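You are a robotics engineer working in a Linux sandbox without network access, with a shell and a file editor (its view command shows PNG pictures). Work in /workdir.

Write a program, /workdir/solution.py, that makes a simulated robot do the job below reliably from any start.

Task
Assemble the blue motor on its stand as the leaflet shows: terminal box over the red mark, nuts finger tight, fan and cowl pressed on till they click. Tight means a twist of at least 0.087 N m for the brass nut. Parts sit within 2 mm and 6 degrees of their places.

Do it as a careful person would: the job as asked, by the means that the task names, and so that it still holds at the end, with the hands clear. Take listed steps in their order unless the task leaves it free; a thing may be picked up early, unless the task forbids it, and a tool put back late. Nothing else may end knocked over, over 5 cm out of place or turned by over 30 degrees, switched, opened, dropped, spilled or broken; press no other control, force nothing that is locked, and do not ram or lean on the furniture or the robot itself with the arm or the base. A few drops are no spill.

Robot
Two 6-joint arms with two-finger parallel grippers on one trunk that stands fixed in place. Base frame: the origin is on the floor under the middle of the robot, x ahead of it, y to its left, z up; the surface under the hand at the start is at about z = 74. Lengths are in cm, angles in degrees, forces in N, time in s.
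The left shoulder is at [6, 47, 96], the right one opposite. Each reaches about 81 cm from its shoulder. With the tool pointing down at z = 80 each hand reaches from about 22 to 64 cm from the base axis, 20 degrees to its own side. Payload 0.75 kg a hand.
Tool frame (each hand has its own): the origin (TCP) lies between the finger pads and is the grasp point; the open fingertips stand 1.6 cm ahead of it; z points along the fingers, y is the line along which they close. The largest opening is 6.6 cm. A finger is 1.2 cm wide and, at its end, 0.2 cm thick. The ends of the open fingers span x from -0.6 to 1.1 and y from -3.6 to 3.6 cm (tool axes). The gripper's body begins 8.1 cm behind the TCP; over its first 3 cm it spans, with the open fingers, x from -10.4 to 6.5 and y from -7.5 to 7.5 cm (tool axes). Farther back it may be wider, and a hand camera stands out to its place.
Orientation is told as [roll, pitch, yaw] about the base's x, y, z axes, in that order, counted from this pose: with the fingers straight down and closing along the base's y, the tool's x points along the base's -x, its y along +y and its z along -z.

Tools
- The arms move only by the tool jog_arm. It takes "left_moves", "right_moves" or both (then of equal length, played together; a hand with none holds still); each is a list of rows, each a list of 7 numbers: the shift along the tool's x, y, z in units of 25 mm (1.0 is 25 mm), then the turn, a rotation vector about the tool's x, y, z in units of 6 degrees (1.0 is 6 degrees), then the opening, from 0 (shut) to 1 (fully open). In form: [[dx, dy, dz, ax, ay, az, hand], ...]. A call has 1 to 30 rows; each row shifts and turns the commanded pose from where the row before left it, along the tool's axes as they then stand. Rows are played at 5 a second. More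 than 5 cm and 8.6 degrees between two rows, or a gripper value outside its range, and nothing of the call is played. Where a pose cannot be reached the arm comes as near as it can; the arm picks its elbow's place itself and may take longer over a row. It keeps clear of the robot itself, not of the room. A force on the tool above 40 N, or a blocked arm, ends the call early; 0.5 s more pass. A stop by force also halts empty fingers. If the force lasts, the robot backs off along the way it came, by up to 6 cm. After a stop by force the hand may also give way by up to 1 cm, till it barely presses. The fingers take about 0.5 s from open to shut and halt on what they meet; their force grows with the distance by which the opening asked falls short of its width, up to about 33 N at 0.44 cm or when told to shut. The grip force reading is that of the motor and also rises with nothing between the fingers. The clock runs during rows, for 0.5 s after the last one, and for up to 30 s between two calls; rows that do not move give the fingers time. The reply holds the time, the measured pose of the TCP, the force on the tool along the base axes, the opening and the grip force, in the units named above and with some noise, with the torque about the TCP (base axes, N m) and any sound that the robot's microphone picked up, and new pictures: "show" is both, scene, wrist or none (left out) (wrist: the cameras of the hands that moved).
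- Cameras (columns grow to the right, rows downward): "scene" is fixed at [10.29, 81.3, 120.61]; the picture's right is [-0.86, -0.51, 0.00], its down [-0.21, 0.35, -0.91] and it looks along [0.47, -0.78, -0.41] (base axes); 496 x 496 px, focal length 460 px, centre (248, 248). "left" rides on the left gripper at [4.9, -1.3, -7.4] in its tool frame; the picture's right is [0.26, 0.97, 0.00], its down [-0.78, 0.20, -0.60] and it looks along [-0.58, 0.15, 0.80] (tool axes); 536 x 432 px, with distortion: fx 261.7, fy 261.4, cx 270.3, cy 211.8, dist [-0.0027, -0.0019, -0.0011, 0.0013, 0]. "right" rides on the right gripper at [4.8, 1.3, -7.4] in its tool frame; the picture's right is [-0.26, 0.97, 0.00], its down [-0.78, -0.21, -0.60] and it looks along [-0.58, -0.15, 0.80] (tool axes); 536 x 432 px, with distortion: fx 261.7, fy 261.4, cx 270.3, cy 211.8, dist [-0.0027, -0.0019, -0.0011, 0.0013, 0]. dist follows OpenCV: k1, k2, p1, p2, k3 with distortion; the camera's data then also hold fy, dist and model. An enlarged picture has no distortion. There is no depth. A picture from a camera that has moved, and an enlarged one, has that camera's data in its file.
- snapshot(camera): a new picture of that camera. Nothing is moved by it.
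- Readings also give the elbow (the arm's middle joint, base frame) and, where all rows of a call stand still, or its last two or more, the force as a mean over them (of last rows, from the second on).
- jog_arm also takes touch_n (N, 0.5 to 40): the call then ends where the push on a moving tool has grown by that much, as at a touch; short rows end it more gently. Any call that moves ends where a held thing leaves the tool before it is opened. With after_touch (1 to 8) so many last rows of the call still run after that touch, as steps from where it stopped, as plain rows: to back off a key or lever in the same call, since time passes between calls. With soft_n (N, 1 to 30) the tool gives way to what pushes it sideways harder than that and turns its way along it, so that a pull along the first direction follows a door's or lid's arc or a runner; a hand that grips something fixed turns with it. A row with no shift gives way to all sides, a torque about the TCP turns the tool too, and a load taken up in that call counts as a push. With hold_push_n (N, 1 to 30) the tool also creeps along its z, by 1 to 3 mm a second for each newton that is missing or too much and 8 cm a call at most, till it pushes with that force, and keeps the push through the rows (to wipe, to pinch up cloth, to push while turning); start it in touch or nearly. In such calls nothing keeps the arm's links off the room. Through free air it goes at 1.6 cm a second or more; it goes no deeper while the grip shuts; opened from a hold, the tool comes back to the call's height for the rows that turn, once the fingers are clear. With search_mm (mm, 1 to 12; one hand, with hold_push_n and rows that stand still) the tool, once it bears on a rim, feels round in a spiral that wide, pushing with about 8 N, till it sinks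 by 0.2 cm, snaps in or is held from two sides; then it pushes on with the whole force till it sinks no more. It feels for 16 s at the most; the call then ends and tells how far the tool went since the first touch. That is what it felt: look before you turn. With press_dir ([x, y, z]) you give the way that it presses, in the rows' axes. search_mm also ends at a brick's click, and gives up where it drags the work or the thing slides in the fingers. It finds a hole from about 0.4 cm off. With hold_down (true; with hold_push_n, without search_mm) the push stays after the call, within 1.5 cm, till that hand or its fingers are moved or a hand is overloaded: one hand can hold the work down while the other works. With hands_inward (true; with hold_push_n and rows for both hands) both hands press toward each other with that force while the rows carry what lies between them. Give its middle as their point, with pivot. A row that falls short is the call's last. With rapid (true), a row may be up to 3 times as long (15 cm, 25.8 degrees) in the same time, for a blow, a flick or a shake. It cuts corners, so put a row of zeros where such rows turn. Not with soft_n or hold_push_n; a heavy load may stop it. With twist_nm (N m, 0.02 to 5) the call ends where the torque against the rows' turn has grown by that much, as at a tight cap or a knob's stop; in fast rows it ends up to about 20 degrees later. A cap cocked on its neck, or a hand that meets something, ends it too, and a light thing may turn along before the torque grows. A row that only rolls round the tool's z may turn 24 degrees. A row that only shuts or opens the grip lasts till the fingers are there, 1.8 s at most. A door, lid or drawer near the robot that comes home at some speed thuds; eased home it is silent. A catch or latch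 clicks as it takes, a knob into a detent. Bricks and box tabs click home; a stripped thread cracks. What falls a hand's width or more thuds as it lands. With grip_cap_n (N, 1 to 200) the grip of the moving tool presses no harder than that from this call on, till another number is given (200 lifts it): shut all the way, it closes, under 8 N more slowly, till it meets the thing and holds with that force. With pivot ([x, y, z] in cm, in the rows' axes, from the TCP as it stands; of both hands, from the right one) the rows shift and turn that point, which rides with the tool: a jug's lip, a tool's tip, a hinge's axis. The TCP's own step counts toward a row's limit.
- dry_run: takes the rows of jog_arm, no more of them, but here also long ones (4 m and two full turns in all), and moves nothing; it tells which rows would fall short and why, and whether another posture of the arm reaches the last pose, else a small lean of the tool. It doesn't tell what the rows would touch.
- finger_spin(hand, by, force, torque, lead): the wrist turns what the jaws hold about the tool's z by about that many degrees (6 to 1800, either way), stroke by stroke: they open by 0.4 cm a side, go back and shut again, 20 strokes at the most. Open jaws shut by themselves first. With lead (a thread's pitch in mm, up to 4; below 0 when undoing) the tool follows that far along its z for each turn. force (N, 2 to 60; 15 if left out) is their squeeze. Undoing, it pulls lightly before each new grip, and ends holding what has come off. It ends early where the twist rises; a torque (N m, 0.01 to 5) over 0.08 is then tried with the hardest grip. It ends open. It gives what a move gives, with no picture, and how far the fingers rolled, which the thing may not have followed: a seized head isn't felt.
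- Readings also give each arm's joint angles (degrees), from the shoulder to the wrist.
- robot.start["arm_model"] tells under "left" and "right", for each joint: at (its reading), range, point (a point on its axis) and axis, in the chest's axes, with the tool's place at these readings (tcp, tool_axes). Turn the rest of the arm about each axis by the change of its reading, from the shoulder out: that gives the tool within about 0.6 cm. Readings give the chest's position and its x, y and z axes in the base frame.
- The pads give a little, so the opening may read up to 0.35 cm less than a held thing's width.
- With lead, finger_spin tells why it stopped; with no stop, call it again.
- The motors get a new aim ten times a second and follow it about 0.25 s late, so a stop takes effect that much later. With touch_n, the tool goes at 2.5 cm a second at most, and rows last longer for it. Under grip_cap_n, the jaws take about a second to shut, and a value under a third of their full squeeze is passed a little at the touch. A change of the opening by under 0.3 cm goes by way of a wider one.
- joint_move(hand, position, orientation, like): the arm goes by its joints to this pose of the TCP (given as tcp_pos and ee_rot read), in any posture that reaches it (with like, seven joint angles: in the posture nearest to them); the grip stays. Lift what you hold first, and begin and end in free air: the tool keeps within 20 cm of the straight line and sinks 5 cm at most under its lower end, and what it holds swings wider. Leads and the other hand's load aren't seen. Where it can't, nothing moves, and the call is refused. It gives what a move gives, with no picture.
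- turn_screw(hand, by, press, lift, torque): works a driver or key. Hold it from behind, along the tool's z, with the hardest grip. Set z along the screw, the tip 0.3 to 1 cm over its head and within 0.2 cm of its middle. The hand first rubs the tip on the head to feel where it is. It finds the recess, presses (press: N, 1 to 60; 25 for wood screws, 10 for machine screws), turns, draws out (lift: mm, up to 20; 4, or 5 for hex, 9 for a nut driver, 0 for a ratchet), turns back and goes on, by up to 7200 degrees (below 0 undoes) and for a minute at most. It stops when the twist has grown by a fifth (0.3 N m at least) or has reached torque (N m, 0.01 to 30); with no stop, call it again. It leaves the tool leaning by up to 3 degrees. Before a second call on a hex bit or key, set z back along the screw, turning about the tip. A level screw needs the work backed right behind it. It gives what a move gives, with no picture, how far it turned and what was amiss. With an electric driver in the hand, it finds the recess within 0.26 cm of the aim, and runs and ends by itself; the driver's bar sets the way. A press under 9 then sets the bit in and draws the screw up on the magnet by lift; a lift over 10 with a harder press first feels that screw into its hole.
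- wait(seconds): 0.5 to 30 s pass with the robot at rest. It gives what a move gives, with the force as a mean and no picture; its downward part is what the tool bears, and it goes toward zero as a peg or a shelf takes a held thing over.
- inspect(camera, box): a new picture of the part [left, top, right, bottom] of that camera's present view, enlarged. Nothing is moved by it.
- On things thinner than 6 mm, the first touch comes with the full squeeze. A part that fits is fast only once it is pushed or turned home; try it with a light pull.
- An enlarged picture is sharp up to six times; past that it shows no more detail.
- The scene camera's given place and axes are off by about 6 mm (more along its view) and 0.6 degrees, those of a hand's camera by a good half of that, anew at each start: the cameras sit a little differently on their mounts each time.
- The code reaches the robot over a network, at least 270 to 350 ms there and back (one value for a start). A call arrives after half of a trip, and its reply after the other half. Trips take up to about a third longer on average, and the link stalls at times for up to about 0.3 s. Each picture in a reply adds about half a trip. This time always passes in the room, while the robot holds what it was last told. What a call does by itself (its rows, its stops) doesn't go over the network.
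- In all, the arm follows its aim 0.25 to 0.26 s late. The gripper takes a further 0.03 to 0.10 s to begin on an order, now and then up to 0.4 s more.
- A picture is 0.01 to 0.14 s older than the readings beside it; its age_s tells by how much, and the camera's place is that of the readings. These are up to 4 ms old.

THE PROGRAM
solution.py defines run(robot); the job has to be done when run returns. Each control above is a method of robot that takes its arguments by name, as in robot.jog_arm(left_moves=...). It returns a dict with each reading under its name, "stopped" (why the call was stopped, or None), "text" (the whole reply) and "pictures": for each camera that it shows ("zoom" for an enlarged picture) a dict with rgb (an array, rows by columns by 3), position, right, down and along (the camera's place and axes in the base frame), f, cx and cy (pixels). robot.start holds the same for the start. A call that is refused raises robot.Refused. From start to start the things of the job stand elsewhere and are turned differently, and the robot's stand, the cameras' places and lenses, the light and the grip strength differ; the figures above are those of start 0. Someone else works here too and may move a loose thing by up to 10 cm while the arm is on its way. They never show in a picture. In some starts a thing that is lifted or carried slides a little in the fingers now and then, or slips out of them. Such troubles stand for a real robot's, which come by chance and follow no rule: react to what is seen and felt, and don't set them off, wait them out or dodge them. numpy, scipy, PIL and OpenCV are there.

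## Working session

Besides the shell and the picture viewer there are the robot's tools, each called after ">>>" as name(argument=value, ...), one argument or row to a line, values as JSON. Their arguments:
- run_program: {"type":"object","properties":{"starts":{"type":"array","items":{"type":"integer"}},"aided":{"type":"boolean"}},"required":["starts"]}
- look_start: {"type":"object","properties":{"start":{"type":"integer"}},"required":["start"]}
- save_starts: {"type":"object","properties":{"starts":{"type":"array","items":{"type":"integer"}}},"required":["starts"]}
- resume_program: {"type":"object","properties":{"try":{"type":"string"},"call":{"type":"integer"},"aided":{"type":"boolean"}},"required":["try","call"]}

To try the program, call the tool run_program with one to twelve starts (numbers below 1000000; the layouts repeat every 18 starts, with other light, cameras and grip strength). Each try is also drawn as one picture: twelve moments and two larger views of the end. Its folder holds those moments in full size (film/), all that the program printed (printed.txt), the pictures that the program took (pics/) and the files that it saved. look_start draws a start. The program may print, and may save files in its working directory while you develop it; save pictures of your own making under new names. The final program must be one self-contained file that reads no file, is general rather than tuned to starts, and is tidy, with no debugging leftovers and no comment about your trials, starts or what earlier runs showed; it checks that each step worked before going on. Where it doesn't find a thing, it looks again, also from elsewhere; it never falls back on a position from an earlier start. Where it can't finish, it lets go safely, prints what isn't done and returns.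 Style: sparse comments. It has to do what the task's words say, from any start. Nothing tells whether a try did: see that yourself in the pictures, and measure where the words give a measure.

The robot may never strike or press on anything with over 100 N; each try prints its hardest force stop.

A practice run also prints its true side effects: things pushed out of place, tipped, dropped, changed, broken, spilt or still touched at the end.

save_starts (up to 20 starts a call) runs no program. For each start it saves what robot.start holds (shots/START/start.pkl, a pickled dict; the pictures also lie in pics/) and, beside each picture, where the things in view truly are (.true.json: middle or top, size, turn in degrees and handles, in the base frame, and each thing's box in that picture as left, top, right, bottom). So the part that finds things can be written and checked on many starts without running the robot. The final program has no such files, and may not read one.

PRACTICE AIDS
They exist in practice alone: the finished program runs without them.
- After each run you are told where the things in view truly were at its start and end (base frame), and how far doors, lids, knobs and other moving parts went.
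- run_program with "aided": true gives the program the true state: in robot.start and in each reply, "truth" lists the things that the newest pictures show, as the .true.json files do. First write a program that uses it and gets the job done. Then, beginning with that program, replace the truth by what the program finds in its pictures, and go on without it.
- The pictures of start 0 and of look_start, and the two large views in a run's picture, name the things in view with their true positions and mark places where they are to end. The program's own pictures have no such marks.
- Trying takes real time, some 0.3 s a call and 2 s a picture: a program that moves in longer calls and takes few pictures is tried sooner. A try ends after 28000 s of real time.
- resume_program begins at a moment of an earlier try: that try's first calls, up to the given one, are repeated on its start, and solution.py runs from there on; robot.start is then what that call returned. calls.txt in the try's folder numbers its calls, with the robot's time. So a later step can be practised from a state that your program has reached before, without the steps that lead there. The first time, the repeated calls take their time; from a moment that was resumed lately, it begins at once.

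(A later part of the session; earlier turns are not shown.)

```bash
cd /workdir && cat src/i_pick.py src/z_main.py
```

```text
# ---------------------------------------------------------------- taking and setting down

def resting(T, kind):
    """The pose in which a part comes to stand when it is let go on the bench at T."""
    return frame([*T[:2, 3], min(kind.levels)], rot_z(heading(T[:, 0])))


class Handler(Planner):
    """Picks things up, carries them and lets them down by touch."""

    def approach(self, hand, thing, grip, grasp):
        """Brings the open fingers round a thing, looking at it on the way."""
        def target(rise):
            return shifted(self.pose(thing) @ grasp, UP * rise)

        top = carry(self.pose(thing), thing.kind.cloud)[:, 2].max()
        hover = top + 1.0 - carry(target(0), finger_points(grip.gap))[:, 2].min()
        hand.opening = 1.0
        level = max(OVERHEAD, top + 4)
        back = min(18, (target(0)[2, 3] - 1.5 - level) / target(0)[2, 2])
        lookout = hand.leaned_to_reach(target(0) @ frame(-UP * back))
        self.travel(self.use(hand), climb(hand, lookout, level, None)[-1])
        self.confirm(hand, thing, 1.2)
        hand.opening = min(1.0, grip.gap / WIDEST)
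        self.travel(hand, target(max(hover, 2)))
        self.confirm(hand, thing, 0.5)
        if norm(hand.home_in(TIP, target(0), 0.17 if thing.kind.span < 2 else 0.25, 1.5)) > 0.4:
            raise Trouble(f'the fingers do not get round the {thing.kind.name}')
        if grip is GRIPS[WASHER][1]:
            hand.sink(TIP, carry(target(-0.4), TIP), 3, True)

    def grab(self, hand, thing, grip, grasp):
        self.approach(hand, thing, grip, grasp)
        pose = self.pose(thing)
        hand.shut(grip.force)
        log('gap', hand.gap, 'for', grip.width)
        if not grip.width - 0.5 < hand.gap < 1.05 * grip.width + 0.15:
            hand.set_gap(grip.gap)
            raise Trouble(f'the fingers missed the {thing.kind.name}')
        local = inv(hand.tool()) @ pose
        thing.anchor, thing.local = hand.name, shifted(local, [0, -carry(local, grip.point)[1], 0])
        hand.load, hand.grip = thing, grip

    def see_load(self, hand, point, radius):
        """Measures where the hand is over the motor and how the load sits in the fingers; it may have slid or swung."""
        thing, held = hand.load, hand.load.local
        view, best = self.look(hand.name, point, radius), (0.42, held, None)
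        pinch = carry(held, hand.grip.point)
        lever = np.eye(6)
        lever[:3, 3:] = np.radians(np.cross(np.eye(3), held[:3, 3] - pinch)).T
        for loose, swung in ((0, 0), *[(1, angle) for angle in (0, 6, -6, 13, -13, 21, -21, 30, -30)]):
            if abs(swung) > 6 and best[0] > 0.6:
                break
            thing.local = frame(pinch, rot_y(swung)) @ shifted(held, -pinch)
            thing.doubt = lever * np.square([0.3, 0.1, 0.3, 3, 6, 6] if loose else [0.08, 0.08, 0.06, 1.5, 2, 1.5]) @ lever.T
            accept = self.fit(view, [thing] + self.motor(), search=0.8 * loose)
            log('   load', loose, swung, thing.match, thing.tint, thing.seen)
            if thing.match - 0.05 * loose > best[0] and thing.tint > 0.4:
                best = (thing.match - 0.05 * loose, thing.local, accept)
        thing.match, thing.local, accept = best
        keep(self, view, [thing] + self.motor(), 'LOAD') if not accept else None
        if accept:
            accept()
        return accept is not None

    def take_up(self, hand, thing, grip, grasp):
        self.grab(hand, thing, grip, grasp)
        hand.rise(2.5)
        self.see_load(hand, self.middle(thing), thing.kind.span + 1)
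        log('taken', gap_to(inv(grasp), thing.local), hand.force)

    def drag(self, hand, thing, grip, grasp, path):
        """Slides a thing along the bench through these poses."""
        self.grab(hand, thing, grip, grasp)
        hand.load, start, poses = None, hand.tool(), []
        held, z = inv(thing.local), start[2, 3] - 0.2
        for goal in (T @ held for T in path[1:]):
            way = gap_to(start, goal) * [1, 1, 0, 1, 1, 1]
            poses += [shifted(nudged(start, way * u), UP * (z - start[2, 3])) for u in (1 / 3, 2 / 3, 1)]
            start = goal
        hand.follow(poses)
        hand.load = thing
        self.release(hand, 'bench', resting(self.pose(thing), thing.kind))

    def let_down(self, hand, seat, height, push, steer=False):
        hand.sink(hand.load.local[:3, 3], self.seat_pose(seat, 0, height)[:3, 3], push, steer)

    def bring(self, hand, seat):
        """Holds the load just over the place where it first meets its guides; returns its turn there."""
        def goal(height):
            return self.seat_pose(seat, turn, seat.entry + height) @ inv(thing.local)

        thing, mouth = hand.load, self.seat_pose(seat, 0, seat.entry + 0.5)[:3, 3]
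        room = Room(self, mouth, thing)
        for _ in range(3):
            cost, turn = self.best_turn(hand, seat, inv(thing.local), hand.grip.loose - 0.2, room)
            log('bring', cost, turn)
            if not hand.reaches(goal(1.1), 60):
                break
            self.travel(hand, hand.leaned_to_reach(goal(2.3)))
            for height, within, askew in ((1.1, 0.5, 0.7), (0.25, 0.1, 1.3))[:2 if seat.anchor == 'stand' else 1]:
                if not self.see_load(hand, mouth, thing.kind.radius + 3) and seat.anchor == 'stand':
                    raise Trouble(f'the {thing.kind.name} is not seen in the fingers')
                if norm(gap_to(hand.tool(), goal(height))[3:]) > 7:
                    break
                hand.home_in(thing.local[:3, 3], goal(height), within, askew)
            else:
                return turn
        raise Trouble(f'the {thing.kind.name} sits badly in the fingers')

    def off_seat(self, seat, thing):
        return (self.pose(thing) - self.seat_pose(seat))[:3, 3]

    def release(self, hand, anchor, local):
        thing = hand.load
        if norm(hand.force) > 9 and thing.kind not in (SPACER, WASHER, STATOR):
            hand.follow([hand.tool()])
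        hand.load = None
        hand.set_gap(hand.grip.loose)
        thing.anchor, thing.local, thing.doubt, thing.sight = anchor, local, None, UP
        hand.rise(2.5)

    def set_down(self, hand, stop):
        self.bring(hand, stop)
        self.let_down(hand, stop, -0.5, 3)
        self.release(hand, 'bench', resting(self.pose(hand.load), stop.kind))


# ---------------------------------------------------------------- turning nuts

PITCH = 0.1


class Turner(Handler):
    """Runs nuts down with the fingers, stroke by stroke."""

    def holds_fast(self, hand):
        """Tries the load with a light pull."""
        hand.follow([hand.tool()])
        before = hand.tool()
        hand.line_to(shifted(before, UP * 0.6), 0.2)
        risen = (hand.tool() - before)[2, 3]
        log('pull', risen, hand.force)
        hand.follow([before])
        return risen < 0.3

    def start_nut(self, hand, seat):
        """Presses the nut onto the rod's end and turns it till the thread has taken it."""
        axis = self.seat_pose(seat)[:3, 3]
        self.let_down(hand, seat, 0.3, 5, True)
        T, poses = shifted(hand.tool(), -UP * 0.3), []
        for angle in range(8, 121, 8):
            pose = frame(axis, rot_z(-angle)) @ shifted(T, -axis)
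            if angle > 32 and not hand.reaches(pose):
                break
            poses.append(pose)
        hand.follow(poses)
        return self.holds_fast(hand)

    def longest_stroke(self, nut, point, stretch=59.0):
        """The hand, lean, middle yaw and angle of the longest stroke in which a nut can be turned."""
        room, strokes = Room(self, point, nut), []
        for hand, lean in ((hand, lean) for hand in self.hands.values() for lean in range(0, 49, 3)):
            yaws, free = heading(point - hand.shoulder) + np.arange(-156, 157, 4), -4
            poses = np.array([frame(point + UP * lean / 250, attitude(yaw, lean)) for yaw in yaws]) @ frame(-END)
            for yaw, T, reached in zip(yaws, poses, hand.reaches(poses, stretch)):
                free = free + 4 if reached and room.tightness(T, 2.2) + room.tightness(T, 1.1) < math.inf else -4
                # A stroke may fall a little short of the next flats: the closing jaws turn the nut the rest of the way.
                stroke = min((free + 8) // 60 * 60, free - 4)
                if stroke > 0:
                    strokes.append((math.log(stroke) - lean / 30 + free / 1000, hand, lean, yaw - free / 2, stroke))
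        if strokes:
            return max(strokes, key=lambda stroke: stroke[0])[1:]
        if stretch < 59.7:
            return self.longest_stroke(nut, point, stretch + 0.4)
        raise Trouble('a nut cannot be reached for turning')

    def snug(self, hand):
        """Turns on slowly till the twist is well beyond finger tight, or the nut's corners begin to part the jaws."""
        firm, gap = 0, hand.gap
        for _ in range(10):
            hand.slide(np.zeros(3), turn=-UP * (3.5 - 2 * firm), about=END)
            twist = hand.torque[2] - np.cross(hand.tool()[:3, :3] @ END / 100, hand.force)[2]
            log('   snug', twist, hand.torque, hand.gap)
            firm = firm + 1 if twist > 0.22 - 0.06 * (hand.gap > gap + 0.08) else 0
            if firm == 2:
                return True
        return False

    def tighten(self, nut, seat):
        point = self.seat_pose(seat, 0, 0.55)[:3, 3]
        hand, lean, middle, stroke = self.longest_stroke(nut, point)
        log('stroke', hand.name, lean, stroke)
        point, trim = point + UP * lean / 250, np.zeros(3)

        def pose(yaw):
            return frame(point + trim, attitude(middle + yaw, lean)) @ frame(-END)

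        def sweep(to, pace, **options):
            start = wrap(heading(hand.tool()[:, 1]) - 90 - middle)
            yaws = np.linspace(start, to, math.ceil(abs(to - start) / pace) + 1)[1:]
            return hand.follow([pose(yaw) for yaw in yaws], rapid=pace > 8, **options)

        hand.opening = 2.3 / WIDEST
        self.travel(self.use(hand), shifted(pose(0), UP * 2.5))
        self.fit(self.look(hand.name, point, 5), self.motor(), search=0.5)()
        hand.home_in(END, pose(0), 0.3, 1.5)
        while (left := self.off_seat(seat, nut)[2] / PITCH * 360) > -1080:
            sweep(stroke / 2, 24 - lean / 3)
            off = point - carry(hand.tool(), END)
            trim += 0.6 * off
            if norm(off) > 0.3:
                hand.slide(off)
            hand.shut()
            if hand.gap < 0.8:
                hand.set_gap(2.3)
                self.lose(nut)
                raise Trouble('a nut has come off')
            stopped = sweep(-stroke / 2, 22 - lean / 3) if left > stroke + 400 else sweep(-stroke / 2, 8, twist_nm=0.13)
            log('   turned', left, off, point - carry(hand.tool(), END), hand.gap, hand.torque, hand.force)
            nut.local = shifted(nut.local, -UP * PITCH * round(stroke / 60) / 6)
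            tight = stopped and self.snug(hand)
            hand.set_gap(2.3)
            if tight:
                nut.local = frame(seat.point, rot_z(heading((inv(self.anchor('stand')) @ hand.tool())[:, 1])))
                return hand.rise(2.5)
        raise Trouble('a nut does not get tight')


# ---------------------------------------------------------------- the job

STEPS = [Seat(SPACER, 0, 0.87, 0.75), Seat(BEARING, 0.4, 0.47, 0.15), Seat(ROTOR, -3.4, 4.6), Seat(STATOR, 0, 8.05, 0.8),
         Seat(BEARING, 6.37, 3.73, 0.1), Seat(SHIELD, 6.38, 2.7),
         *[Seat(WASHER, 7.18, 0.87, 0.3, rod) for rod in RODS], *[Seat(NUT, 7.38, 0.64, 0.3, rod) for rod in RODS],
         Seat(FAN, 8.42, 1.7), Seat(COWL, 7.1, 1.7), Seat(CAPACITOR, 1.5, 2.0, 0, CUP)]


class Fitter(Turner):
    """Puts the parts on in the leaflet's order and checks each."""

    def insert(self, hand, seat):
        """Gets the load onto its guides and down to where it is let go; False if it sticks on the way."""
        thing, clicks, snaps = hand.load, hand.clicks, seat.kind in (FAN, COWL)
        drop = seat.let_go(inv(thing.local))
        if seat.kind in (SPACER, WASHER):
            # A thin ring swings in the fingers when it is pushed; let go at the first touch, it finds its way.
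            self.let_down(hand, seat, max(drop, seat.entry - 0.4), 2.5, True)
            off = self.off_seat(seat, thing)
            log('down', off, drop)
            return off[2] < seat.entry - 0.25 or (off[2] < max(drop, seat.entry) + 0.25 and norm(off[:2]) < 0.16)
        self.let_down(hand, seat, max(drop, seat.entry - 0.3), 5, True)
        for radius in (0.15, 0.25, 0.35, 0):
            self.let_down(hand, seat, drop or -0.5, 11 if snaps else 6)
            if snaps and hand.clicks > clicks:
                return True
            if self.off_seat(seat, thing)[2] < drop + 0.5:
                self.see_load(hand, self.middle(thing), thing.kind.span + 2)
                log('down', self.off_seat(seat, thing), drop)
                if self.off_seat(seat, thing)[2] < drop + (0.5 if snaps else 0.2):
                    return True
            if radius:
                hand.stir(radius)
        return False

    def put_on(self, hand, seat):
        thing = hand.load
        for _ in range(3):
            turn = self.bring(hand, seat)
            checkpoint(self, 'hover')
            if self.start_nut(hand, seat) if seat.kind is NUT else self.insert(hand, seat):
                self.release(hand, 'stand', frame(seat.point + UP * seat.entry * (seat.kind is NUT), rot_z(turn)))
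                return
            hand.rise(seat.entry + 2.3 - self.off_seat(seat, thing)[2])
        raise Trouble(f'the {seat.kind.name} does not go on')

    def sits(self, hand, thing):
        """Whether a part is seen in its seat and, if it is to click, has done so."""
        view = self.look(hand.name, self.middle(thing), thing.kind.span + 2)
        twin = Thing(thing.kind, 'stand', thing.local, spread(0.05, 0.03, 0.7, 12 if thing.kind is NUT else 1))
        accept = self.fit(view, [twin] + [t for t in self.motor() if t is not thing])
        log('SITS', thing.kind.name, twin.match, twin.tint, twin.seen)
        if twin.match < (0.66 if thing.kind.span < 2 else 0.42) or twin.tint < 0.4:
            keep(self, view, [twin], 'NOT SEATED')
            return False
        accept()
        thing.local = frame(thing.local[:3, 3], rot_z(heading(twin.local[:, 0])))
        return sum(h.clicks for h in self.hands.values()) >= {FAN: 1, COWL: 2}.get(thing.kind, -9)

    def press_home(self, hand, seat):
        """Presses and rubs a part that has not gone home with the fingertips."""
        top, clicks = self.seat_pose(seat, 0, seat.kind.height)[:3, 3], hand.clicks
        snaps = seat.kind in (FAN, COWL)
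        hand.set_gap(max(0.6, GRIPS[seat.kind][0].width - 0.8))
        hand.home_in(END, frame(top + UP * 1.3, hand.tool()[:3, :3]) @ frame(-END), 0.12)
        for radius in (0.25, 0.35, 0):
            hand.sink(END, top - UP * 0.4 * snaps, 15 if snaps else 3.5, True)
            if hand.clicks > clicks or carry(hand.tool(), END)[2] < top[2] + 0.1 or not radius:
                break
            hand.stir(radius)
        hand.rise(2.5)

    def check(self, thing, seat):
        """Makes sure of a part that has been put on. One that has fallen off is taken up again."""
        hand = min(self.hands.values(), key=lambda h: norm(h.tool()[:3, 3] - self.middle(thing)))
        for _ in range(0 if seat.kind in (ROTOR, STATOR, NUT) else 2):
            if self.sits(hand, thing):
                return
            self.press_home(hand, seat)
        if self.sits(hand, thing):
            return
        self.face(hand, self.middle(thing), 20, 10, 30)
        if self.sits(hand, thing):
            return
        self.lose(thing)
        missing = self.lacking(seat.kind)
        self.seek(seat.kind, self.lost_at[seat.kind])
        if self.lacking(seat.kind) < missing:
            raise Trouble(f'the {seat.kind.name} has fallen off')
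        self.things.append(thing)
        self.doubtful.append(seat.kind.name)

    def carry_on(self, thing, seat):
        """Takes a thing one leg further on its way; returns the hand if that now holds it for its seat."""
        if thing.kind is STATOR:
            legs, in_way = self.sliding_plan(thing, seat)
            plan, path = legs[0]
            log('legs', [(p.hand.name, P[-1][:2, 3], round(heading(P[-1][:, 0]))) for p, P in legs], [t.kind.name for t in in_way])
            if in_way:
                thing, plan = in_way[0], self.aside(in_way[0], [T for _, poses in legs for T in poses])
            elif len(legs) > 1:
                return self.drag(plan.hand, thing, plan.grip, plan.grasp, path)
        else:
            plan = self.plan(thing, seat)
        log('plan', thing.kind.name, plan.cost, plan.hand.name, angle_between(plan.grasp[:3, 2], -UP), plan.seat.point)
        self.take_up(plan.hand, thing, plan.grip, plan.grasp)
        return plan.hand if plan.seat is seat else self.set_down(plan.hand, plan.seat)

    def holder(self, seat, keep_hold):
        """The hand that still holds the part for a seat. Any other load is set down, or noted as lost."""
        for hand in self.hands.values():
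            thing = hand.load
            if thing and hand.gap < 0.15:
                hand.load = None
                self.lose(thing)
            elif thing:
                grasp, room = inv(thing.local), Room(self, self.seat_pose(seat)[:3, 3], thing)
                if keep_hold and thing.kind is seat.kind and self.best_turn(hand, seat, grasp, hand.gap, room)[0] < math.inf:
                    return hand
                self.set_down(hand, self.nearest_stop(hand))
        return None

    def occupant(self, seat):
        return next((t for t in self.motor() if t.kind is seat.kind and norm(t.local[:3, 3] - seat.point) < 1), None)

    def mount(self, seat, keep_hold):
        for _ in range(9):
            thing = self.occupant(seat)
            if thing:
                if seat.kind is NUT:
                    self.tighten(thing, seat)
                return self.check(thing, seat)
            hand = self.holder(seat, keep_hold) or self.carry_on(self.loose(seat.kind), seat)
            if hand:
                self.put_on(hand, seat)
            checkpoint(self, 'leg')
        raise Trouble(f'the {seat.kind.name} does not get to the stand')

    def finish(self):
        failures = 0
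        while self.done < len(STEPS):
            checkpoint(self, f'step {self.done} {STEPS[self.done].kind.name}')
            try:
                self.mount(STEPS[self.done], keep_hold=failures % 2)
                self.done, failures = self.done + 1, 0
            except Trouble as trouble:
                log('TROUBLE', trouble)
                failures += 1
                if failures > 7:
                    raise

    def leave(self):
        with suppress(Trouble):
            self.holder(STEPS[0], keep_hold=False)
        for hand in self.hands.values():
            with suppress(Trouble):
                if hand.load:
                    hand.sink(END, np.r_[hand.tool()[:2, 3], BENCH], 4)
                hand.load = None
                hand.set_gap(hand.gap + 1.5)
                self.park(hand)


def run(robot):
    fitter = Fitter(robot)
    try:
        fitter.find_stand()
        fitter.survey()
        fitter.finish()
        print(f'Not surely in place: {", ".join(fitter.doubtful)}.' if fitter.doubtful else 'The motor is assembled.')
    except Trouble as trouble:
        print(f'Stopped: {trouble}. Not done:', ', '.join(seat.kind.name for seat in STEPS[fitter.done:]))
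    fitter.leave()
```

```bash
cd /workdir && cat dev/tr.sh dev/lg.sh; ls dev | tr '\n' ' '; dev/tr.sh 048 | cut -c1-400
```

```text
#!/bin/bash
# tr.sh RUN : troubles per start
for d in /workdir/runs/$(printf %03d $1)_*; do echo "== ${d##*_}: $(grep -h "TROUBLE\|heard\|left the\|Error" $d/log.txt | sed 's/TROUBLE //; s/  ! jog_arm //; s/the //g' | cut -c1-60 | awk '{n=$1; $1=""; if($0==p){c++}else{if(c>1)printf "(x%d)",c; printf " | %s%s",n,$0; c=1}; p=$0} END{if(c>1)printf "(x%d)",c}' | cut -c1-${W:-600})"; done
#!/bin/bash
# lg.sh RUN [from to] [all]
f=$(ls -d /workdir/runs/$(printf %03d ${1%%s*})_*$( [[ $1 == *s* ]] && echo start${1##*s}) | head -1)/log.txt
awk -v a=${2:-0} -v b=${3:-99999} '($1+0>=a && $1+0<=b) || $1+0==0' $f | if [ -z "$4" ]; then grep -v "   off\|   load\|   sink\|box \["; else cat; fi | sed 's/np.float64//g; s/array//g' | cut -c1-${W:-220}
bad.py eng.py hooks.py ld.py lg.sh lib0.py map.py meas.py mont.py off.py ov.py raw.py snug.py stand0.py steps.py sub.py t1.py t10.py t11.py t12.py t13.py t14.py t15.py t16.py t17.py t18.py t19.py t2.py t20.py t21.py t3.py t30.py t31.py t32.py t33.py t34.py t35.py t36.py t37.py t38.py t39.py t4.py t40.py t5.py t6.py t7.py t8.py t9.py tr.sh x1.py x10.py x11.py x12.py x13.py x14.py x2.py x3.py x4.py x5.py x6.py x7.py x8.py x9.py == start2: dev/tr.sh: line 3: printf: 048: invalid octal number
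grep: /workdir/runs/004_start2/log.txt: No such file or directory
```

```bash
cd /workdir && W=150 dev/lg.sh 048s38 270 330 | head -70
```

```text
dev/lg.sh: line 3: printf: 048: invalid octal number
ls: cannot access '/workdir/runs/004_*start38': No such file or directory
awk: fatal: cannot open file `/log.txt' for reading: No such file or directory
```

```bash
cd /workdir && dev/tr.sh 48 | cut -c1-700; W=150 dev/lg.sh 48s38 270 300 all | head -40
```

```text
== start36:  | 140 spacer ring does not go on | 266 rotor cannot be reached(x8)
== start37:  | 214 stator is no longer where it was | 696 a nut does not get tight(x8)
== start38:  | 270 stator is no longer where it was | 287 stopped in row 7 (left hand): held thing left tool; comm | 452 stopped in row 3 (left hand): held thing left tool; comm | 453 washer has slipped(x2) | 479 stopped in row 3 (left hand): held thing left tool; comm | 480 washer has slipped(x2) | 517 stopped in row 3 (left hand): held thing left tool; comm | 518 washer has slipped | 531 washer is no longer where it was | 588 washer cannot be reached(x2)
== start39:  | 955 fan is no longer where it was | 998 heard: snap(x2)
== start40:  | 115 fingers do not get round bearing | 183 stator is no longer where it was(x8)
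== start42:  | 354 stopped in row 3 (left hand): held thing left tool; comm | 355 washer has slipped(x2) | 686 washer was not found(x8)
== start43:  | 134 fingers missed rotor | 176 stator is no longer where it was(x8)
== start44:  | 175 stator is no longer where it was | 218 stator is not seen in fingers | 243 left arm does not reach there(x6)
== start45:  | 214 stator is not seen in fingers(x2) | 231 right arm does not get there | 237 stator is no longer where it was | 256 left arm does not reach there(x4)
== start46:  | 142 spacer ring does not go on | 330 stator has been moved | 393 bearing is no longer where it was | 949 nut sits badly in fingers | 1077 fan is no longer where it was | 1087 heard: thud | 1136 heard: snap(x2)
== start49:  | 100 bearing is no longer where it was | 210 ! joint_move stops so far: 1, hardest at 40 N / stoppe | 213 stator is no longer where it was | 231 stator is not seen in fingers | 957 nut is no longer where it was | 1084 stops so far: 1, hardest at 40 N / stopped in row 11 (l(x2) | 1114 stops so far: 1, hardest at 40 N / stopped in row 5 (le | 1130 stops so far: 1, hardest at 40 N / stopped in row 3 (le | 1144 stops so far: 1, hardest at 40 N / stopped in row 5 (le | 1166 stops so far: 1, hardest at 40 N / stopped in row 3 (le | 1174 a nut has come off | 1303 nut was not found(x6)
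== start52:  | 236 stator is no longer where it was(x8)
270   fit left stator 0.09/0.78 d [ 0.23 -0.52  0.11 -0.03  0.02  1.69]
270 TROUBLE the stator is no longer where it was
271 === CK step 3 stator real 498 cpu 46 clock 468.40
273   detect stator [([39.0, -1.9, 73.9], 0.53)] 2.3s
274   fit left stator 0.67/1.00 d [ 0.06 -0.01  0.04 -0.14 -0.23 -0.05]
274 box [-0.03 -0.07  0.62 -0.03]
274 FOUND stator [38.98 -1.81 74.04] 0.67
274 legs [('left', ([32.98,  6.19]), -166), ('left', ([32.98,  6.19]), -166)] []
276   fit left stator 0.78/1.00 d [-0.01 -0.07  0.13  0.23  0.06 -0.05]
276 box [ 0.69  0.05  0.   -0.04]
279   fit left stator 0.74/0.84 d [-0.07  0.03  0.08  0.03  0.08  0.  ]
279 box [ 0.54  0.01 -0.    0.  ]
279    off [-0.05 -0.23 -3.98] [-0.04  0.17 -0.15] 2.90
280    off [ 0.17 -0.11 -1.62] [-0.36  0.02 -0.48] 0.80
281    off [ 0.2  -0.06 -0.61] [-0.59 -0.13 -0.62] 2.30
282    off [-0.02 -0.05 -0.32] [-0.47 -0.09 -0.62] 1.80
283    off [-0.07  0.01  0.03] [-0.32  0.04 -0.65] 1.70
284 gap 4.16 for 4.15
287   ! jog_arm stopped in row 7 (left hand): the held thing left the tool; the commanded pose is now the measured one
287 === CK leg real 534 cpu 52 clock 503.40
287 legs [('left', ([32.72,  5.73]), -166)] []
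287 plan stator 0.00 left 19.64 [0. 0. 0.]
291   fit left stator 0.77/0.93 d [-0.34  0.61  0.04 -0.02 -0.19  0.43]
291 box [ 0.61  0.03  0.06 -0.03]
293   fit left stator 0.75/0.76 d [-0.03 -0.02 -0.    0.07 -0.02 -0.03]
293 box [ 0.47 -0.02  0.02 -0.01]
293    off [ 0.1  -0.14 -4.22] [-0.16  0.18 -0.23] 2.80
294    off [-0.01  0.05 -1.8 ] [ 0.11 -0.22 -0.3 ] 2.40
295    off [ 0.01 -0.   -0.78] [ 0.16 -0.09 -0.19] 2.40
296    off [ 0.02 -0.06 -0.39] [ 0.14 -0.06 -0.41] 3.30
297    off [ 0.03 -0.04 -0.03] [ 0.13 -0.05 -0.43] 1.90
298 gap 4.19 for 4.15
300    load 0 0 0.65 0.55 0.67
300    load 1 0 0.64 0.54 0.67
300    load 1 6 0.46 0.73 0.67
300    load 1 -6 0.32 0.00 0.66
300   fit left stator 0.65/0.66 stand 0.18/0.04 d [ 0.04 -0.18 -0.06 -0.39  0.29 -1.5 ]
300 taken [-0.29  0.02  0.13  0.87 -0.57  2.6 ] [  1.6  -1.9 -15.9]
300 bring 3.56 0
```

```bash
cd /workdir && W=170 dev/lg.sh 48s38 300 485 | head -90; grep -n "^45[0-3] \|^47[6-9] " runs/048_start38/moves.txt | cut -c1-220
```

```text
300   fit left stator 0.65/0.66 stand 0.18/0.04 d [ 0.04 -0.18 -0.06 -0.39  0.29 -1.5 ]
300 taken [-0.29  0.02  0.13  0.87 -0.57  2.6 ] [  1.6  -1.9 -15.9]
300 bring 3.56 0
303   fit left stator 0.62/0.66 stand 0.71/0.18 rotor 0.11/0.08 d [-0.    0.03 -0.04 -0.05 -0.05  0.01]
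306   fit left stator 0.62/0.67 stand 0.70/0.17 rotor 0.09/0.08 d [ 0.   -0.01  0.01 -0.07 -0.02  0.08]
309 === CK hover real 578 cpu 56 clock 545.90
320   fit left stator 0.61/0.61 stand 0.66/0.18 rotor 0.64/0.12 d [ 0.01 -0.01 -0.04 -0.28  0.05 -0.16]
320 down [0.   0.05 0.79] 0.80
322 === CK leg real 614 cpu 56 clock 567.50
323 SITS stator 0.24 0.95 0.66
327 SITS stator 0.68 0.97 0.89
327   fit left stator 0.68/0.89 stand 0.60/0.38 rotor 0.80/0.64 d [ 0.07  0.02 -0.01  0.2  -0.11 -0.08]
328 === CK step 4 bearing real 622 cpu 57 clock 577.00
328 plan bearing 0.34 left 0.00 [0.   0.   6.37]
330   fit left bearin 0.79/1.00 d [-0.09  0.04  0.01 -0.01 -0.12 -1.38]
330   fit left bearin 0.56/1.00 d [-0.25 -0.01  0.04 -0.02 -0.21  0.05]
332   fit left bearin 0.88/1.00 d [-0.01 -0.03 -0.01  0.03 -0.11  0.15]
332   fit left bearin 0.46/1.00 d [ 0.21  0.08 -0.01 -0.   -0.08 -2.1 ]
337 gap 2.43 for 2.60
339   fit left bearin 0.80/0.85 d [-0.06  0.02 -0.03  0.06  0.01 -0.01]
339 taken [-0.03 -0.01  0.05  0.21  0.09  0.17] [-0.6 -0.4 -4.9]
339 bring 0.21 150
341   fit left bearin 0.79/0.86 stand 0.36/0.22 rotor 0.77/0.64 stator 0.77/0.54 d [-0.09 -0.06 -0.13 -0.14  0.02  0.09]
344   fit left bearin 0.80/0.86 stand 0.28/0.23 rotor 0.63/0.67 stator 0.77/0.56 d [ 0.03  0.   -0.01  0.16  0.06 -0.05]
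349 === CK hover real 652 cpu 58 clock 613.80
360   fit left bearin 0.89/0.59 rotor 0.46/0.51 stator 0.74/0.30 d [ 0.    0.   -0.01 -0.11 -0.36  0.01]
360 down [ 0.11 -0.09  0.14] 0.10
362 === CK leg real 675 cpu 59 clock 634.40
363 SITS bearing 0.92 0.75 0.79
363   fit left bearin 0.92/0.79 rotor 0.56/0.58 stator 0.78/0.33 d [-0.04 -0.02 -0.   -0.2  -0.35  0.  ]
364 === CK step 5 end shield real 677 cpu 59 clock 636.50
364 plan end shield 0.23 left 0.00 [0.   0.   6.38]
368   fit left end sh 0.85/0.96 d [ 0.11 -0.04  0.26  0.02 -0.11 -0.  ]
370   fit left end sh 0.75/0.86 d [-0.07  0.02  0.16 -0.01 -0.07 -0.05]
380 gap 3.52 for 3.60
382   fit left end sh 0.74/0.78 stand 0.74/0.12 stator 0.68/0.04 d [-0.01 -0.03 -0.04 -0.22  0.2  -0.19]
382 taken [ 0.01 -0.02  0.09  0.46  0.69 -0.48] [ 0.5 -0.8 -6.6]
382 bring 0.21 270
384   fit left end sh 0.61/0.78 stand 0.64/0.09 stator 0.50/0.15 d [-0.1   0.03 -0.09  2.32  1.86  0.39]
386   fit left end sh 0.61/0.79 stand 0.44/0.10 rotor 0.41/0.06 stator 0.44/0.10 d [ 0.01  0.   -0.    0.14  0.23  0.03]
389 === CK hover real 711 cpu 61 clock 679.20
399   fit left end sh 0.59/0.62 stand 0.50/0.18 rotor 0.63/0.18 stator 0.33/0.26 d [-0.08  0.07  0.05  1.74  1.92 -0.26]
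399 down [ 0.03 -0.01  0.02] 0.00
402 === CK leg real 737 cpu 62 clock 700.40
403 SITS end shield 0.66 0.99 0.77
403   fit left end sh 0.66/0.77 stand 0.51/0.19 rotor 0.63/0.18 stator 0.51/0.15 d [ 0.02 -0.02  0.05  0.3  -0.58  0.3 ]
404 === CK step 6 washer real 739 cpu 63 clock 702.50
404 plan washer 0.66 left 0.00 [3.68 3.68 7.18]
408   fit left washer 0.95/1.00 d [ 0.05 -0.01 -0.    0.    0.01  0.01]
408   fit left washer 0.81/1.00 d [-0.34  0.12  0.01  0.01 -0.09 -0.01]
408   fit left washer 0.49/1.00 d [-0.8   0.26  0.    0.   -0.03 -0.02]
410   fit left washer 0.80/1.00 d [-0.01 -0.02  0.   -0.02 -0.04 -0.01]
410   fit left washer 0.32/1.00 d [ 0.2  -0.02  0.01  0.01 -0.08  0.01]
410   fit left washer 0.24/1.00 d [ 0.22 -0.03 -0.    0.01  0.03  0.01]
414 gap 1.28 for 1.36
416   fit left washer 0.90/0.74 d [-0.03  0.01 -0.02 -0.45  0.15 -0.01]
416 taken [-0.02 -0.   -0.08  0.56  0.19  0.08] [ 0.8  0.1 -5.3]
416 bring 0.96 150
418   fit left washer 0.83/0.72 stand 0.59/0.11 rotor 0.73/0.04 end sh 0.62/0.24 stator 0.56/0.15 d [-0.05 -0.01 -0.08 -0.65 -0.72  0.03]
420   fit left washer 0.89/0.73 stand 0.67/0.10 rotor 0.87/0.04 end sh 0.57/0.21 stator 0.53/0.16 d [ 0.01 -0.01 -0.01 -0.57 -0.42  0.01]
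423 === CK hover real 763 cpu 65 clock 737.00
425 down [-0.05  0.05  0.49] 0.30
427 === CK leg real 772 cpu 65 clock 743.40
428 SITS washer 0.67 0.97 0.90
428   fit left washer 0.67/0.90 stand 0.47/0.09 end sh 0.59/0.16 stator 0.56/0.20 d [-0.03  0.05 -0.01 -0.01 -0.02  0.02]
429 === CK step 7 washer real 774 cpu 65 clock 745.50
429 plan washer 0.90 left 0.00 [-3.68 -3.68  7.18]
431   fit left washer 0.95/1.00 d [ 0.1  -0.   -0.    0.    0.01  0.  ]
431   fit left washer 0.80/1.00 d [-0.31 -0.06  0.01 -0.   -0.09 -0.01]
431   fit left washer 0.49/1.00 d [-0.8  -0.13  0.   -0.   -0.02 -0.  ]
433   fit left washer 0.77/1.00 d [ 0.   -0.02  0.   -0.02 -0.03 -0.01]
433   fit left washer 0.37/1.00 d [ 0.21 -0.05  0.    0.   -0.05 -0.02]
433   fit left washer 0.29/1.00 d [ 0.32 -0.04  0.   -0.   -0.01 -0.  ]
437 gap 1.28 for 1.36
439   fit left washer 0.85/0.74 d [-0.04  0.02 -0.05 -0.56  2.01  0.  ]
439 taken [-0.04  0.01  0.01  1.14  1.41 -0.07] [ 1.   0.7 -5. ]
439 bring 0.99 165
443   fit left washer 0.92/0.73 stand 0.44/0.10 end sh 0.49/0.20 stator 0.61/0.10 d [-0.13 -0.05 -0.05 -0.49  0.26 -0.02]
446   fit left washer 0.91/0.73 stand 0.47/0.09 end sh 0.57/0.18 stator 0.61/0.10 d [-0.   -0.    0.   -0.26  0.18  0.04]
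448 === CK hover real 804 cpu 67 clock 780.10
452   ! jog_arm stopped in row 3 (left hand): the held thing left the tool; the commanded pose is now the measured one
453 TROUBLE the washer has slipped
453 === CK step 7 washer real 817 cpu 67 clock 787.80
453 bring 0.94 315
455 TROUBLE the washer has slipped
455 === CK step 7 washer real 823 cpu 67 clock 791.50
455 plan washer 0.91 left 0.00 [-3.68 -3.68  7.18]
458   fit left washer 0.96/1.00 d [ 0.14 -0.05 -0.    0.01  0.02  0.01]
458   fit left washer 0.80/1.00 d [-0.24  0.21  0.01 -0.01 -0.08 -0.02]
458   fit left washer 0.47/1.00 d [-0.7   0.5   0.   -0.   -0.02 -0.01]
297:450 l rows 3 tcp [53.6  16.29 87.58] lag [-0.05 -0.42 -0.25 -0.03 -0.3   0.09] q [34. 49. 48. -4. 82.  1.] gap 1.28 F [-2.  2.  2.] M [0.13 0.14 0.02] 
298:451 l rows 3 tcp [53.68 16.21 87.43] lag [-0.02 -0.4  -0.01 -0.03 -0.21  0.13] q [34. 49. 48. -4. 82.  1.] gap 1.28 F [ 2. -1.  3.] M [ 0.11  0.18 -0.02] 
314:476 l rows 4 tcp [53.28 16.3  88.14] lag [ 0.07 -0.7  -0.33  0.12 -0.31 -0.01] q [33. 50. 46. -2. 86.  1.] gap 1.22 F [-10.   6.   0.] M [0.03 0.01 0.02] 
315:477 l rows 3 tcp [53.52 16.14 88.14] lag [-0.01 -0.72  0.2   0.04 -0.43 -0.08] q [33. 50. 45. -2. 86.  1.] gap 1.22 F [-7.  6.  1.] M [ 0.07  0.   -0.01] 
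316:478 l rows 3 tcp [53.5  16.13 87.92] lag [-0.13 -1.01  0.8   0.04 -0.66 -0.19] q [33. 50. 45. -2. 85.  1.] gap 1.22 F [ 5. -4.  6.] M [0.14 0.17 0.  ] 
```

```bash
cd /workdir && W=170 dev/lg.sh 48s38 443 453 all | grep -v fit | head -40; W=170 dev/lg.sh 48s38 468 480 all | grep -v "fit\|load" ; W=170 dev/lg.sh 48s38 505 518 all | grep -v "fit\|load"; W=170 dev/lg.sh 48s42 342 355 all | grep -v "fit\|load"; awk '$1>=443 && $1<=452' runs/048_start38/moves.txt | cut -c1-170
```

```text
443    load 0 0 0.92 0.97 0.72
443    load 1 0 0.93 0.97 0.72
443    load 1 6 0.92 0.97 0.72
443    load 1 -6 0.94 0.97 0.73
443    off [ 0.2   0.38 -0.75] [ 0.28 -0.34 -0.05] 3.00
444    off [ 0.17  0.01 -0.18] [-0.01 -0.66 -0.07] -0.50
445    off [0.06 0.02 0.04] [-0.02 -0.69 -0.06] -0.80
446    load 0 0 0.91 0.97 0.73
446    load 1 0 0.91 0.97 0.73
446    load 1 6 0.90 0.97 0.73
446    load 1 -6 0.91 0.97 0.73
446    off [ 0.03  0.01 -0.82] [ 0.32 -0.83 -0.1 ] -0.80
447    off [-0.16 -0.01 -0.57] [ 0.46 -0.52 -0.04] 2.30
448    off [0.05 0.   0.17] [ 0.28 -0.8  -0.08] 1.50
448 === CK hover real 804 cpu 67 clock 780.10
448    sink [ 0.04 -0.03 -0.48] [ 4.2 -2.5  1.5]
449    sink [-0.01 -0.06 -0.46] [-0.4  0.4  1.6]
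450    sink [-0.08 -0.05 -0.4 ] [-2.   1.6  2. ]
451    sink [-0.17  0.03 -0.25] [ 1.6 -0.6  3.1]
452   ! jog_arm stopped in row 3 (left hand): the held thing left the tool; the commanded pose is now the measured one
453 TROUBLE the washer has slipped
453 === CK step 7 washer real 817 cpu 67 clock 787.80
453 bring 0.94 315
468    off [ 0.01 -0.09  0.  ] [ 0.44  0.85 -0.31] 2.80
469 gap 1.22 for 1.36
471 taken [-0.16  0.   -0.13 -0.5   0.05  0.6 ] [ 0.5 -0.4 -4.9]
471 bring 1.33 180
473    off [-0.13 -0.05 -1.09] [ 0.19  0.54 -0.1 ] 2.20
474    off [0.21 0.01 0.13] [-0.14  0.04 -0.28] 1.80
475    off [ 0.17 -0.01 -0.71] [-0.27  0.37 -0.28] 1.80
476    off [ 0.14  0.11 -0.45] [-0.43  0.23 -0.27] 0.30
477    off [-0.15  0.12 -0.46] [-0.14  0.52 -0.27] 0.70
478    off [-0.14  0.14 -0.24] [-0.1   0.59 -0.29] 6.40
479   ! jog_arm stopped in row 3 (left hand): the held thing left the tool; the commanded pose is now the measured one
480 TROUBLE the washer has slipped
480 === CK step 7 washer real 869 cpu 69 clock 837.90
480 bring 1.34 180
505    off [ 0.14 -0.07 -0.27] [ 0.17  0.6  -0.19] 0.80
506    off [ 0.07  0.02 -0.23] [ 0.27  0.76 -0.2 ] 1.70
507    off [ 0.02  0.03 -0.28] [ 0.33  0.85 -0.2 ] -0.60
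508    off [-0.08  0.07 -0.29] [ 0.49  1.09 -0.21] 0.90
509    off [-0.24  0.07 -0.07] [ 0.73  1.47 -0.15] 1.80
510    off [-0.21  0.06 -0.83] [ 0.7   1.43 -0.19] -3.80
511    off [-0.25  0.04 -1.7 ] [ 0.59  1.42 -0.21] -0.70
512    off [-0.13  0.1  -1.65] [0.21 0.45 0.35] 1.30
513    off [-0.14  0.07 -0.73] [0.27 0.56 0.28] 1.00
514    off [ 0.13 -0.03  0.11] [0.02 0.16 0.23] 2.00
514 === CK hover real 919 cpu 72 clock 898.30
514    sink [ 0.09 -0.09 -0.54] [ 5.6 -3.9  2. ]
515    sink [ 0.04 -0.06 -0.53] [-1.5  0.7  0.7]
516    sink [-0.12  0.02 -0.51] [-2.5  0.9  1.5]
517   ! jog_arm stopped in row 3 (left hand): the held thing left the tool; the commanded pose is now the measured one
518 TROUBLE the washer has slipped
518 === CK step 7 washer real 932 cpu 72 clock 904.80
518 bring 0.91 300
343 taken [-0.06  0.01  0.03  0.21  0.08  0.34] [ 0.8  0.  -4.8]
343 bring 0.51 150
345    off [ 0.19  0.34 -0.82] [0.55 0.54 0.26] 3.10
346    off [ 0.25  0.06 -0.13] [-0.23 -0.39 -0.08] 0.00
347    off [-0.05  0.06  0.01] [-0.16 -0.31 -0.1 ] -0.80
348    off [-0.02  0.   -0.82] [ 0.1   0.15 -0.13] -0.80
349    off [-0.17  0.07 -0.55] [ 0.37  0.33 -0.16] 2.20
350    off [ 0.01  0.04 -0.06] [ 0.17  0.11 -0.13] 1.90
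350 === CK hover real 647 cpu 56 clock 631.30
350    sink [ 0.04  0.02 -0.71] [ 2.8 -3.6  1.9]
351    sink [-0.03 -0.05 -0.46] [ 2.1 -1.7  2.1]
352    sink [-0.07 -0.01 -0.43] [ 0.2 -0.9  2.5]
353    sink [-0.09 -0.02 -0.24] [-0.3 -0.6  3.5]
354   ! jog_arm stopped in row 3 (left hand): the held thing left the tool; the commanded pose is now the measured one
355 TROUBLE the washer has slipped
355 === CK step 6 washer real 658 cpu 56 clock 638.90
355 bring 0.66 150
444 l rows 4 tcp [53.38 16.31 88.85] lag [-0.21 -0.31 -0.97  0.06  0.03 -0.2 ] q [34. 48. 47. -4. 84.  1.] gap 1.28 F [-10.   6.  -0.] M [ 0.02 -0.01  0.03] 
445 l rows 3 tcp [53.46 16.24 88.63] lag [-0.23 -0.24 -1.17  0.06  0.15 -0.22] q [34. 49. 46. -4. 84.  1.] gap 1.28 F [-8.  6. -1.] M [0.05 0.04 0.03] 
447 l rows 4 tcp [53.66 16.16 88.4 ] lag [-0.21 -0.37 -0.53  0.07  0.04 -0.09] q [34. 49. 46. -4. 84.  1.] gap 1.28 F [-2.  2.  2.] M [ 0.12  0.14 -0.03] 
448 l rows 3 tcp [53.48 16.26 87.66] lag [-0.21 -0.69 -0.74  0.06  0.25 -0.1 ] q [34. 49. 48. -4. 83.  1.] gap 1.28 F [ 4. -2.  2.] M [0.14 0.15 0.01] 
449 l rows 3 tcp [53.53 16.3  87.64] lag [-0.12 -0.54 -0.48 -0.03 -0.13  0.02] q [34. 49. 48. -4. 83.  1.] gap 1.28 F [-0.  0.  2.] M [0.13 0.16 0.03] 
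450 l rows 3 tcp [53.6  16.29 87.58] lag [-0.05 -0.42 -0.25 -0.03 -0.3   0.09] q [34. 49. 48. -4. 82.  1.] gap 1.28 F [-2.  2.  2.] M [0.13 0.14 0.02] 
451 l rows 3 tcp [53.68 16.21 87.43] lag [-0.02 -0.4  -0.01 -0.03 -0.21  0.13] q [34. 49. 48. -4. 82.  1.] gap 1.28 F [ 2. -1.  3.] M [ 0.11  0.18 -0.02] 
```

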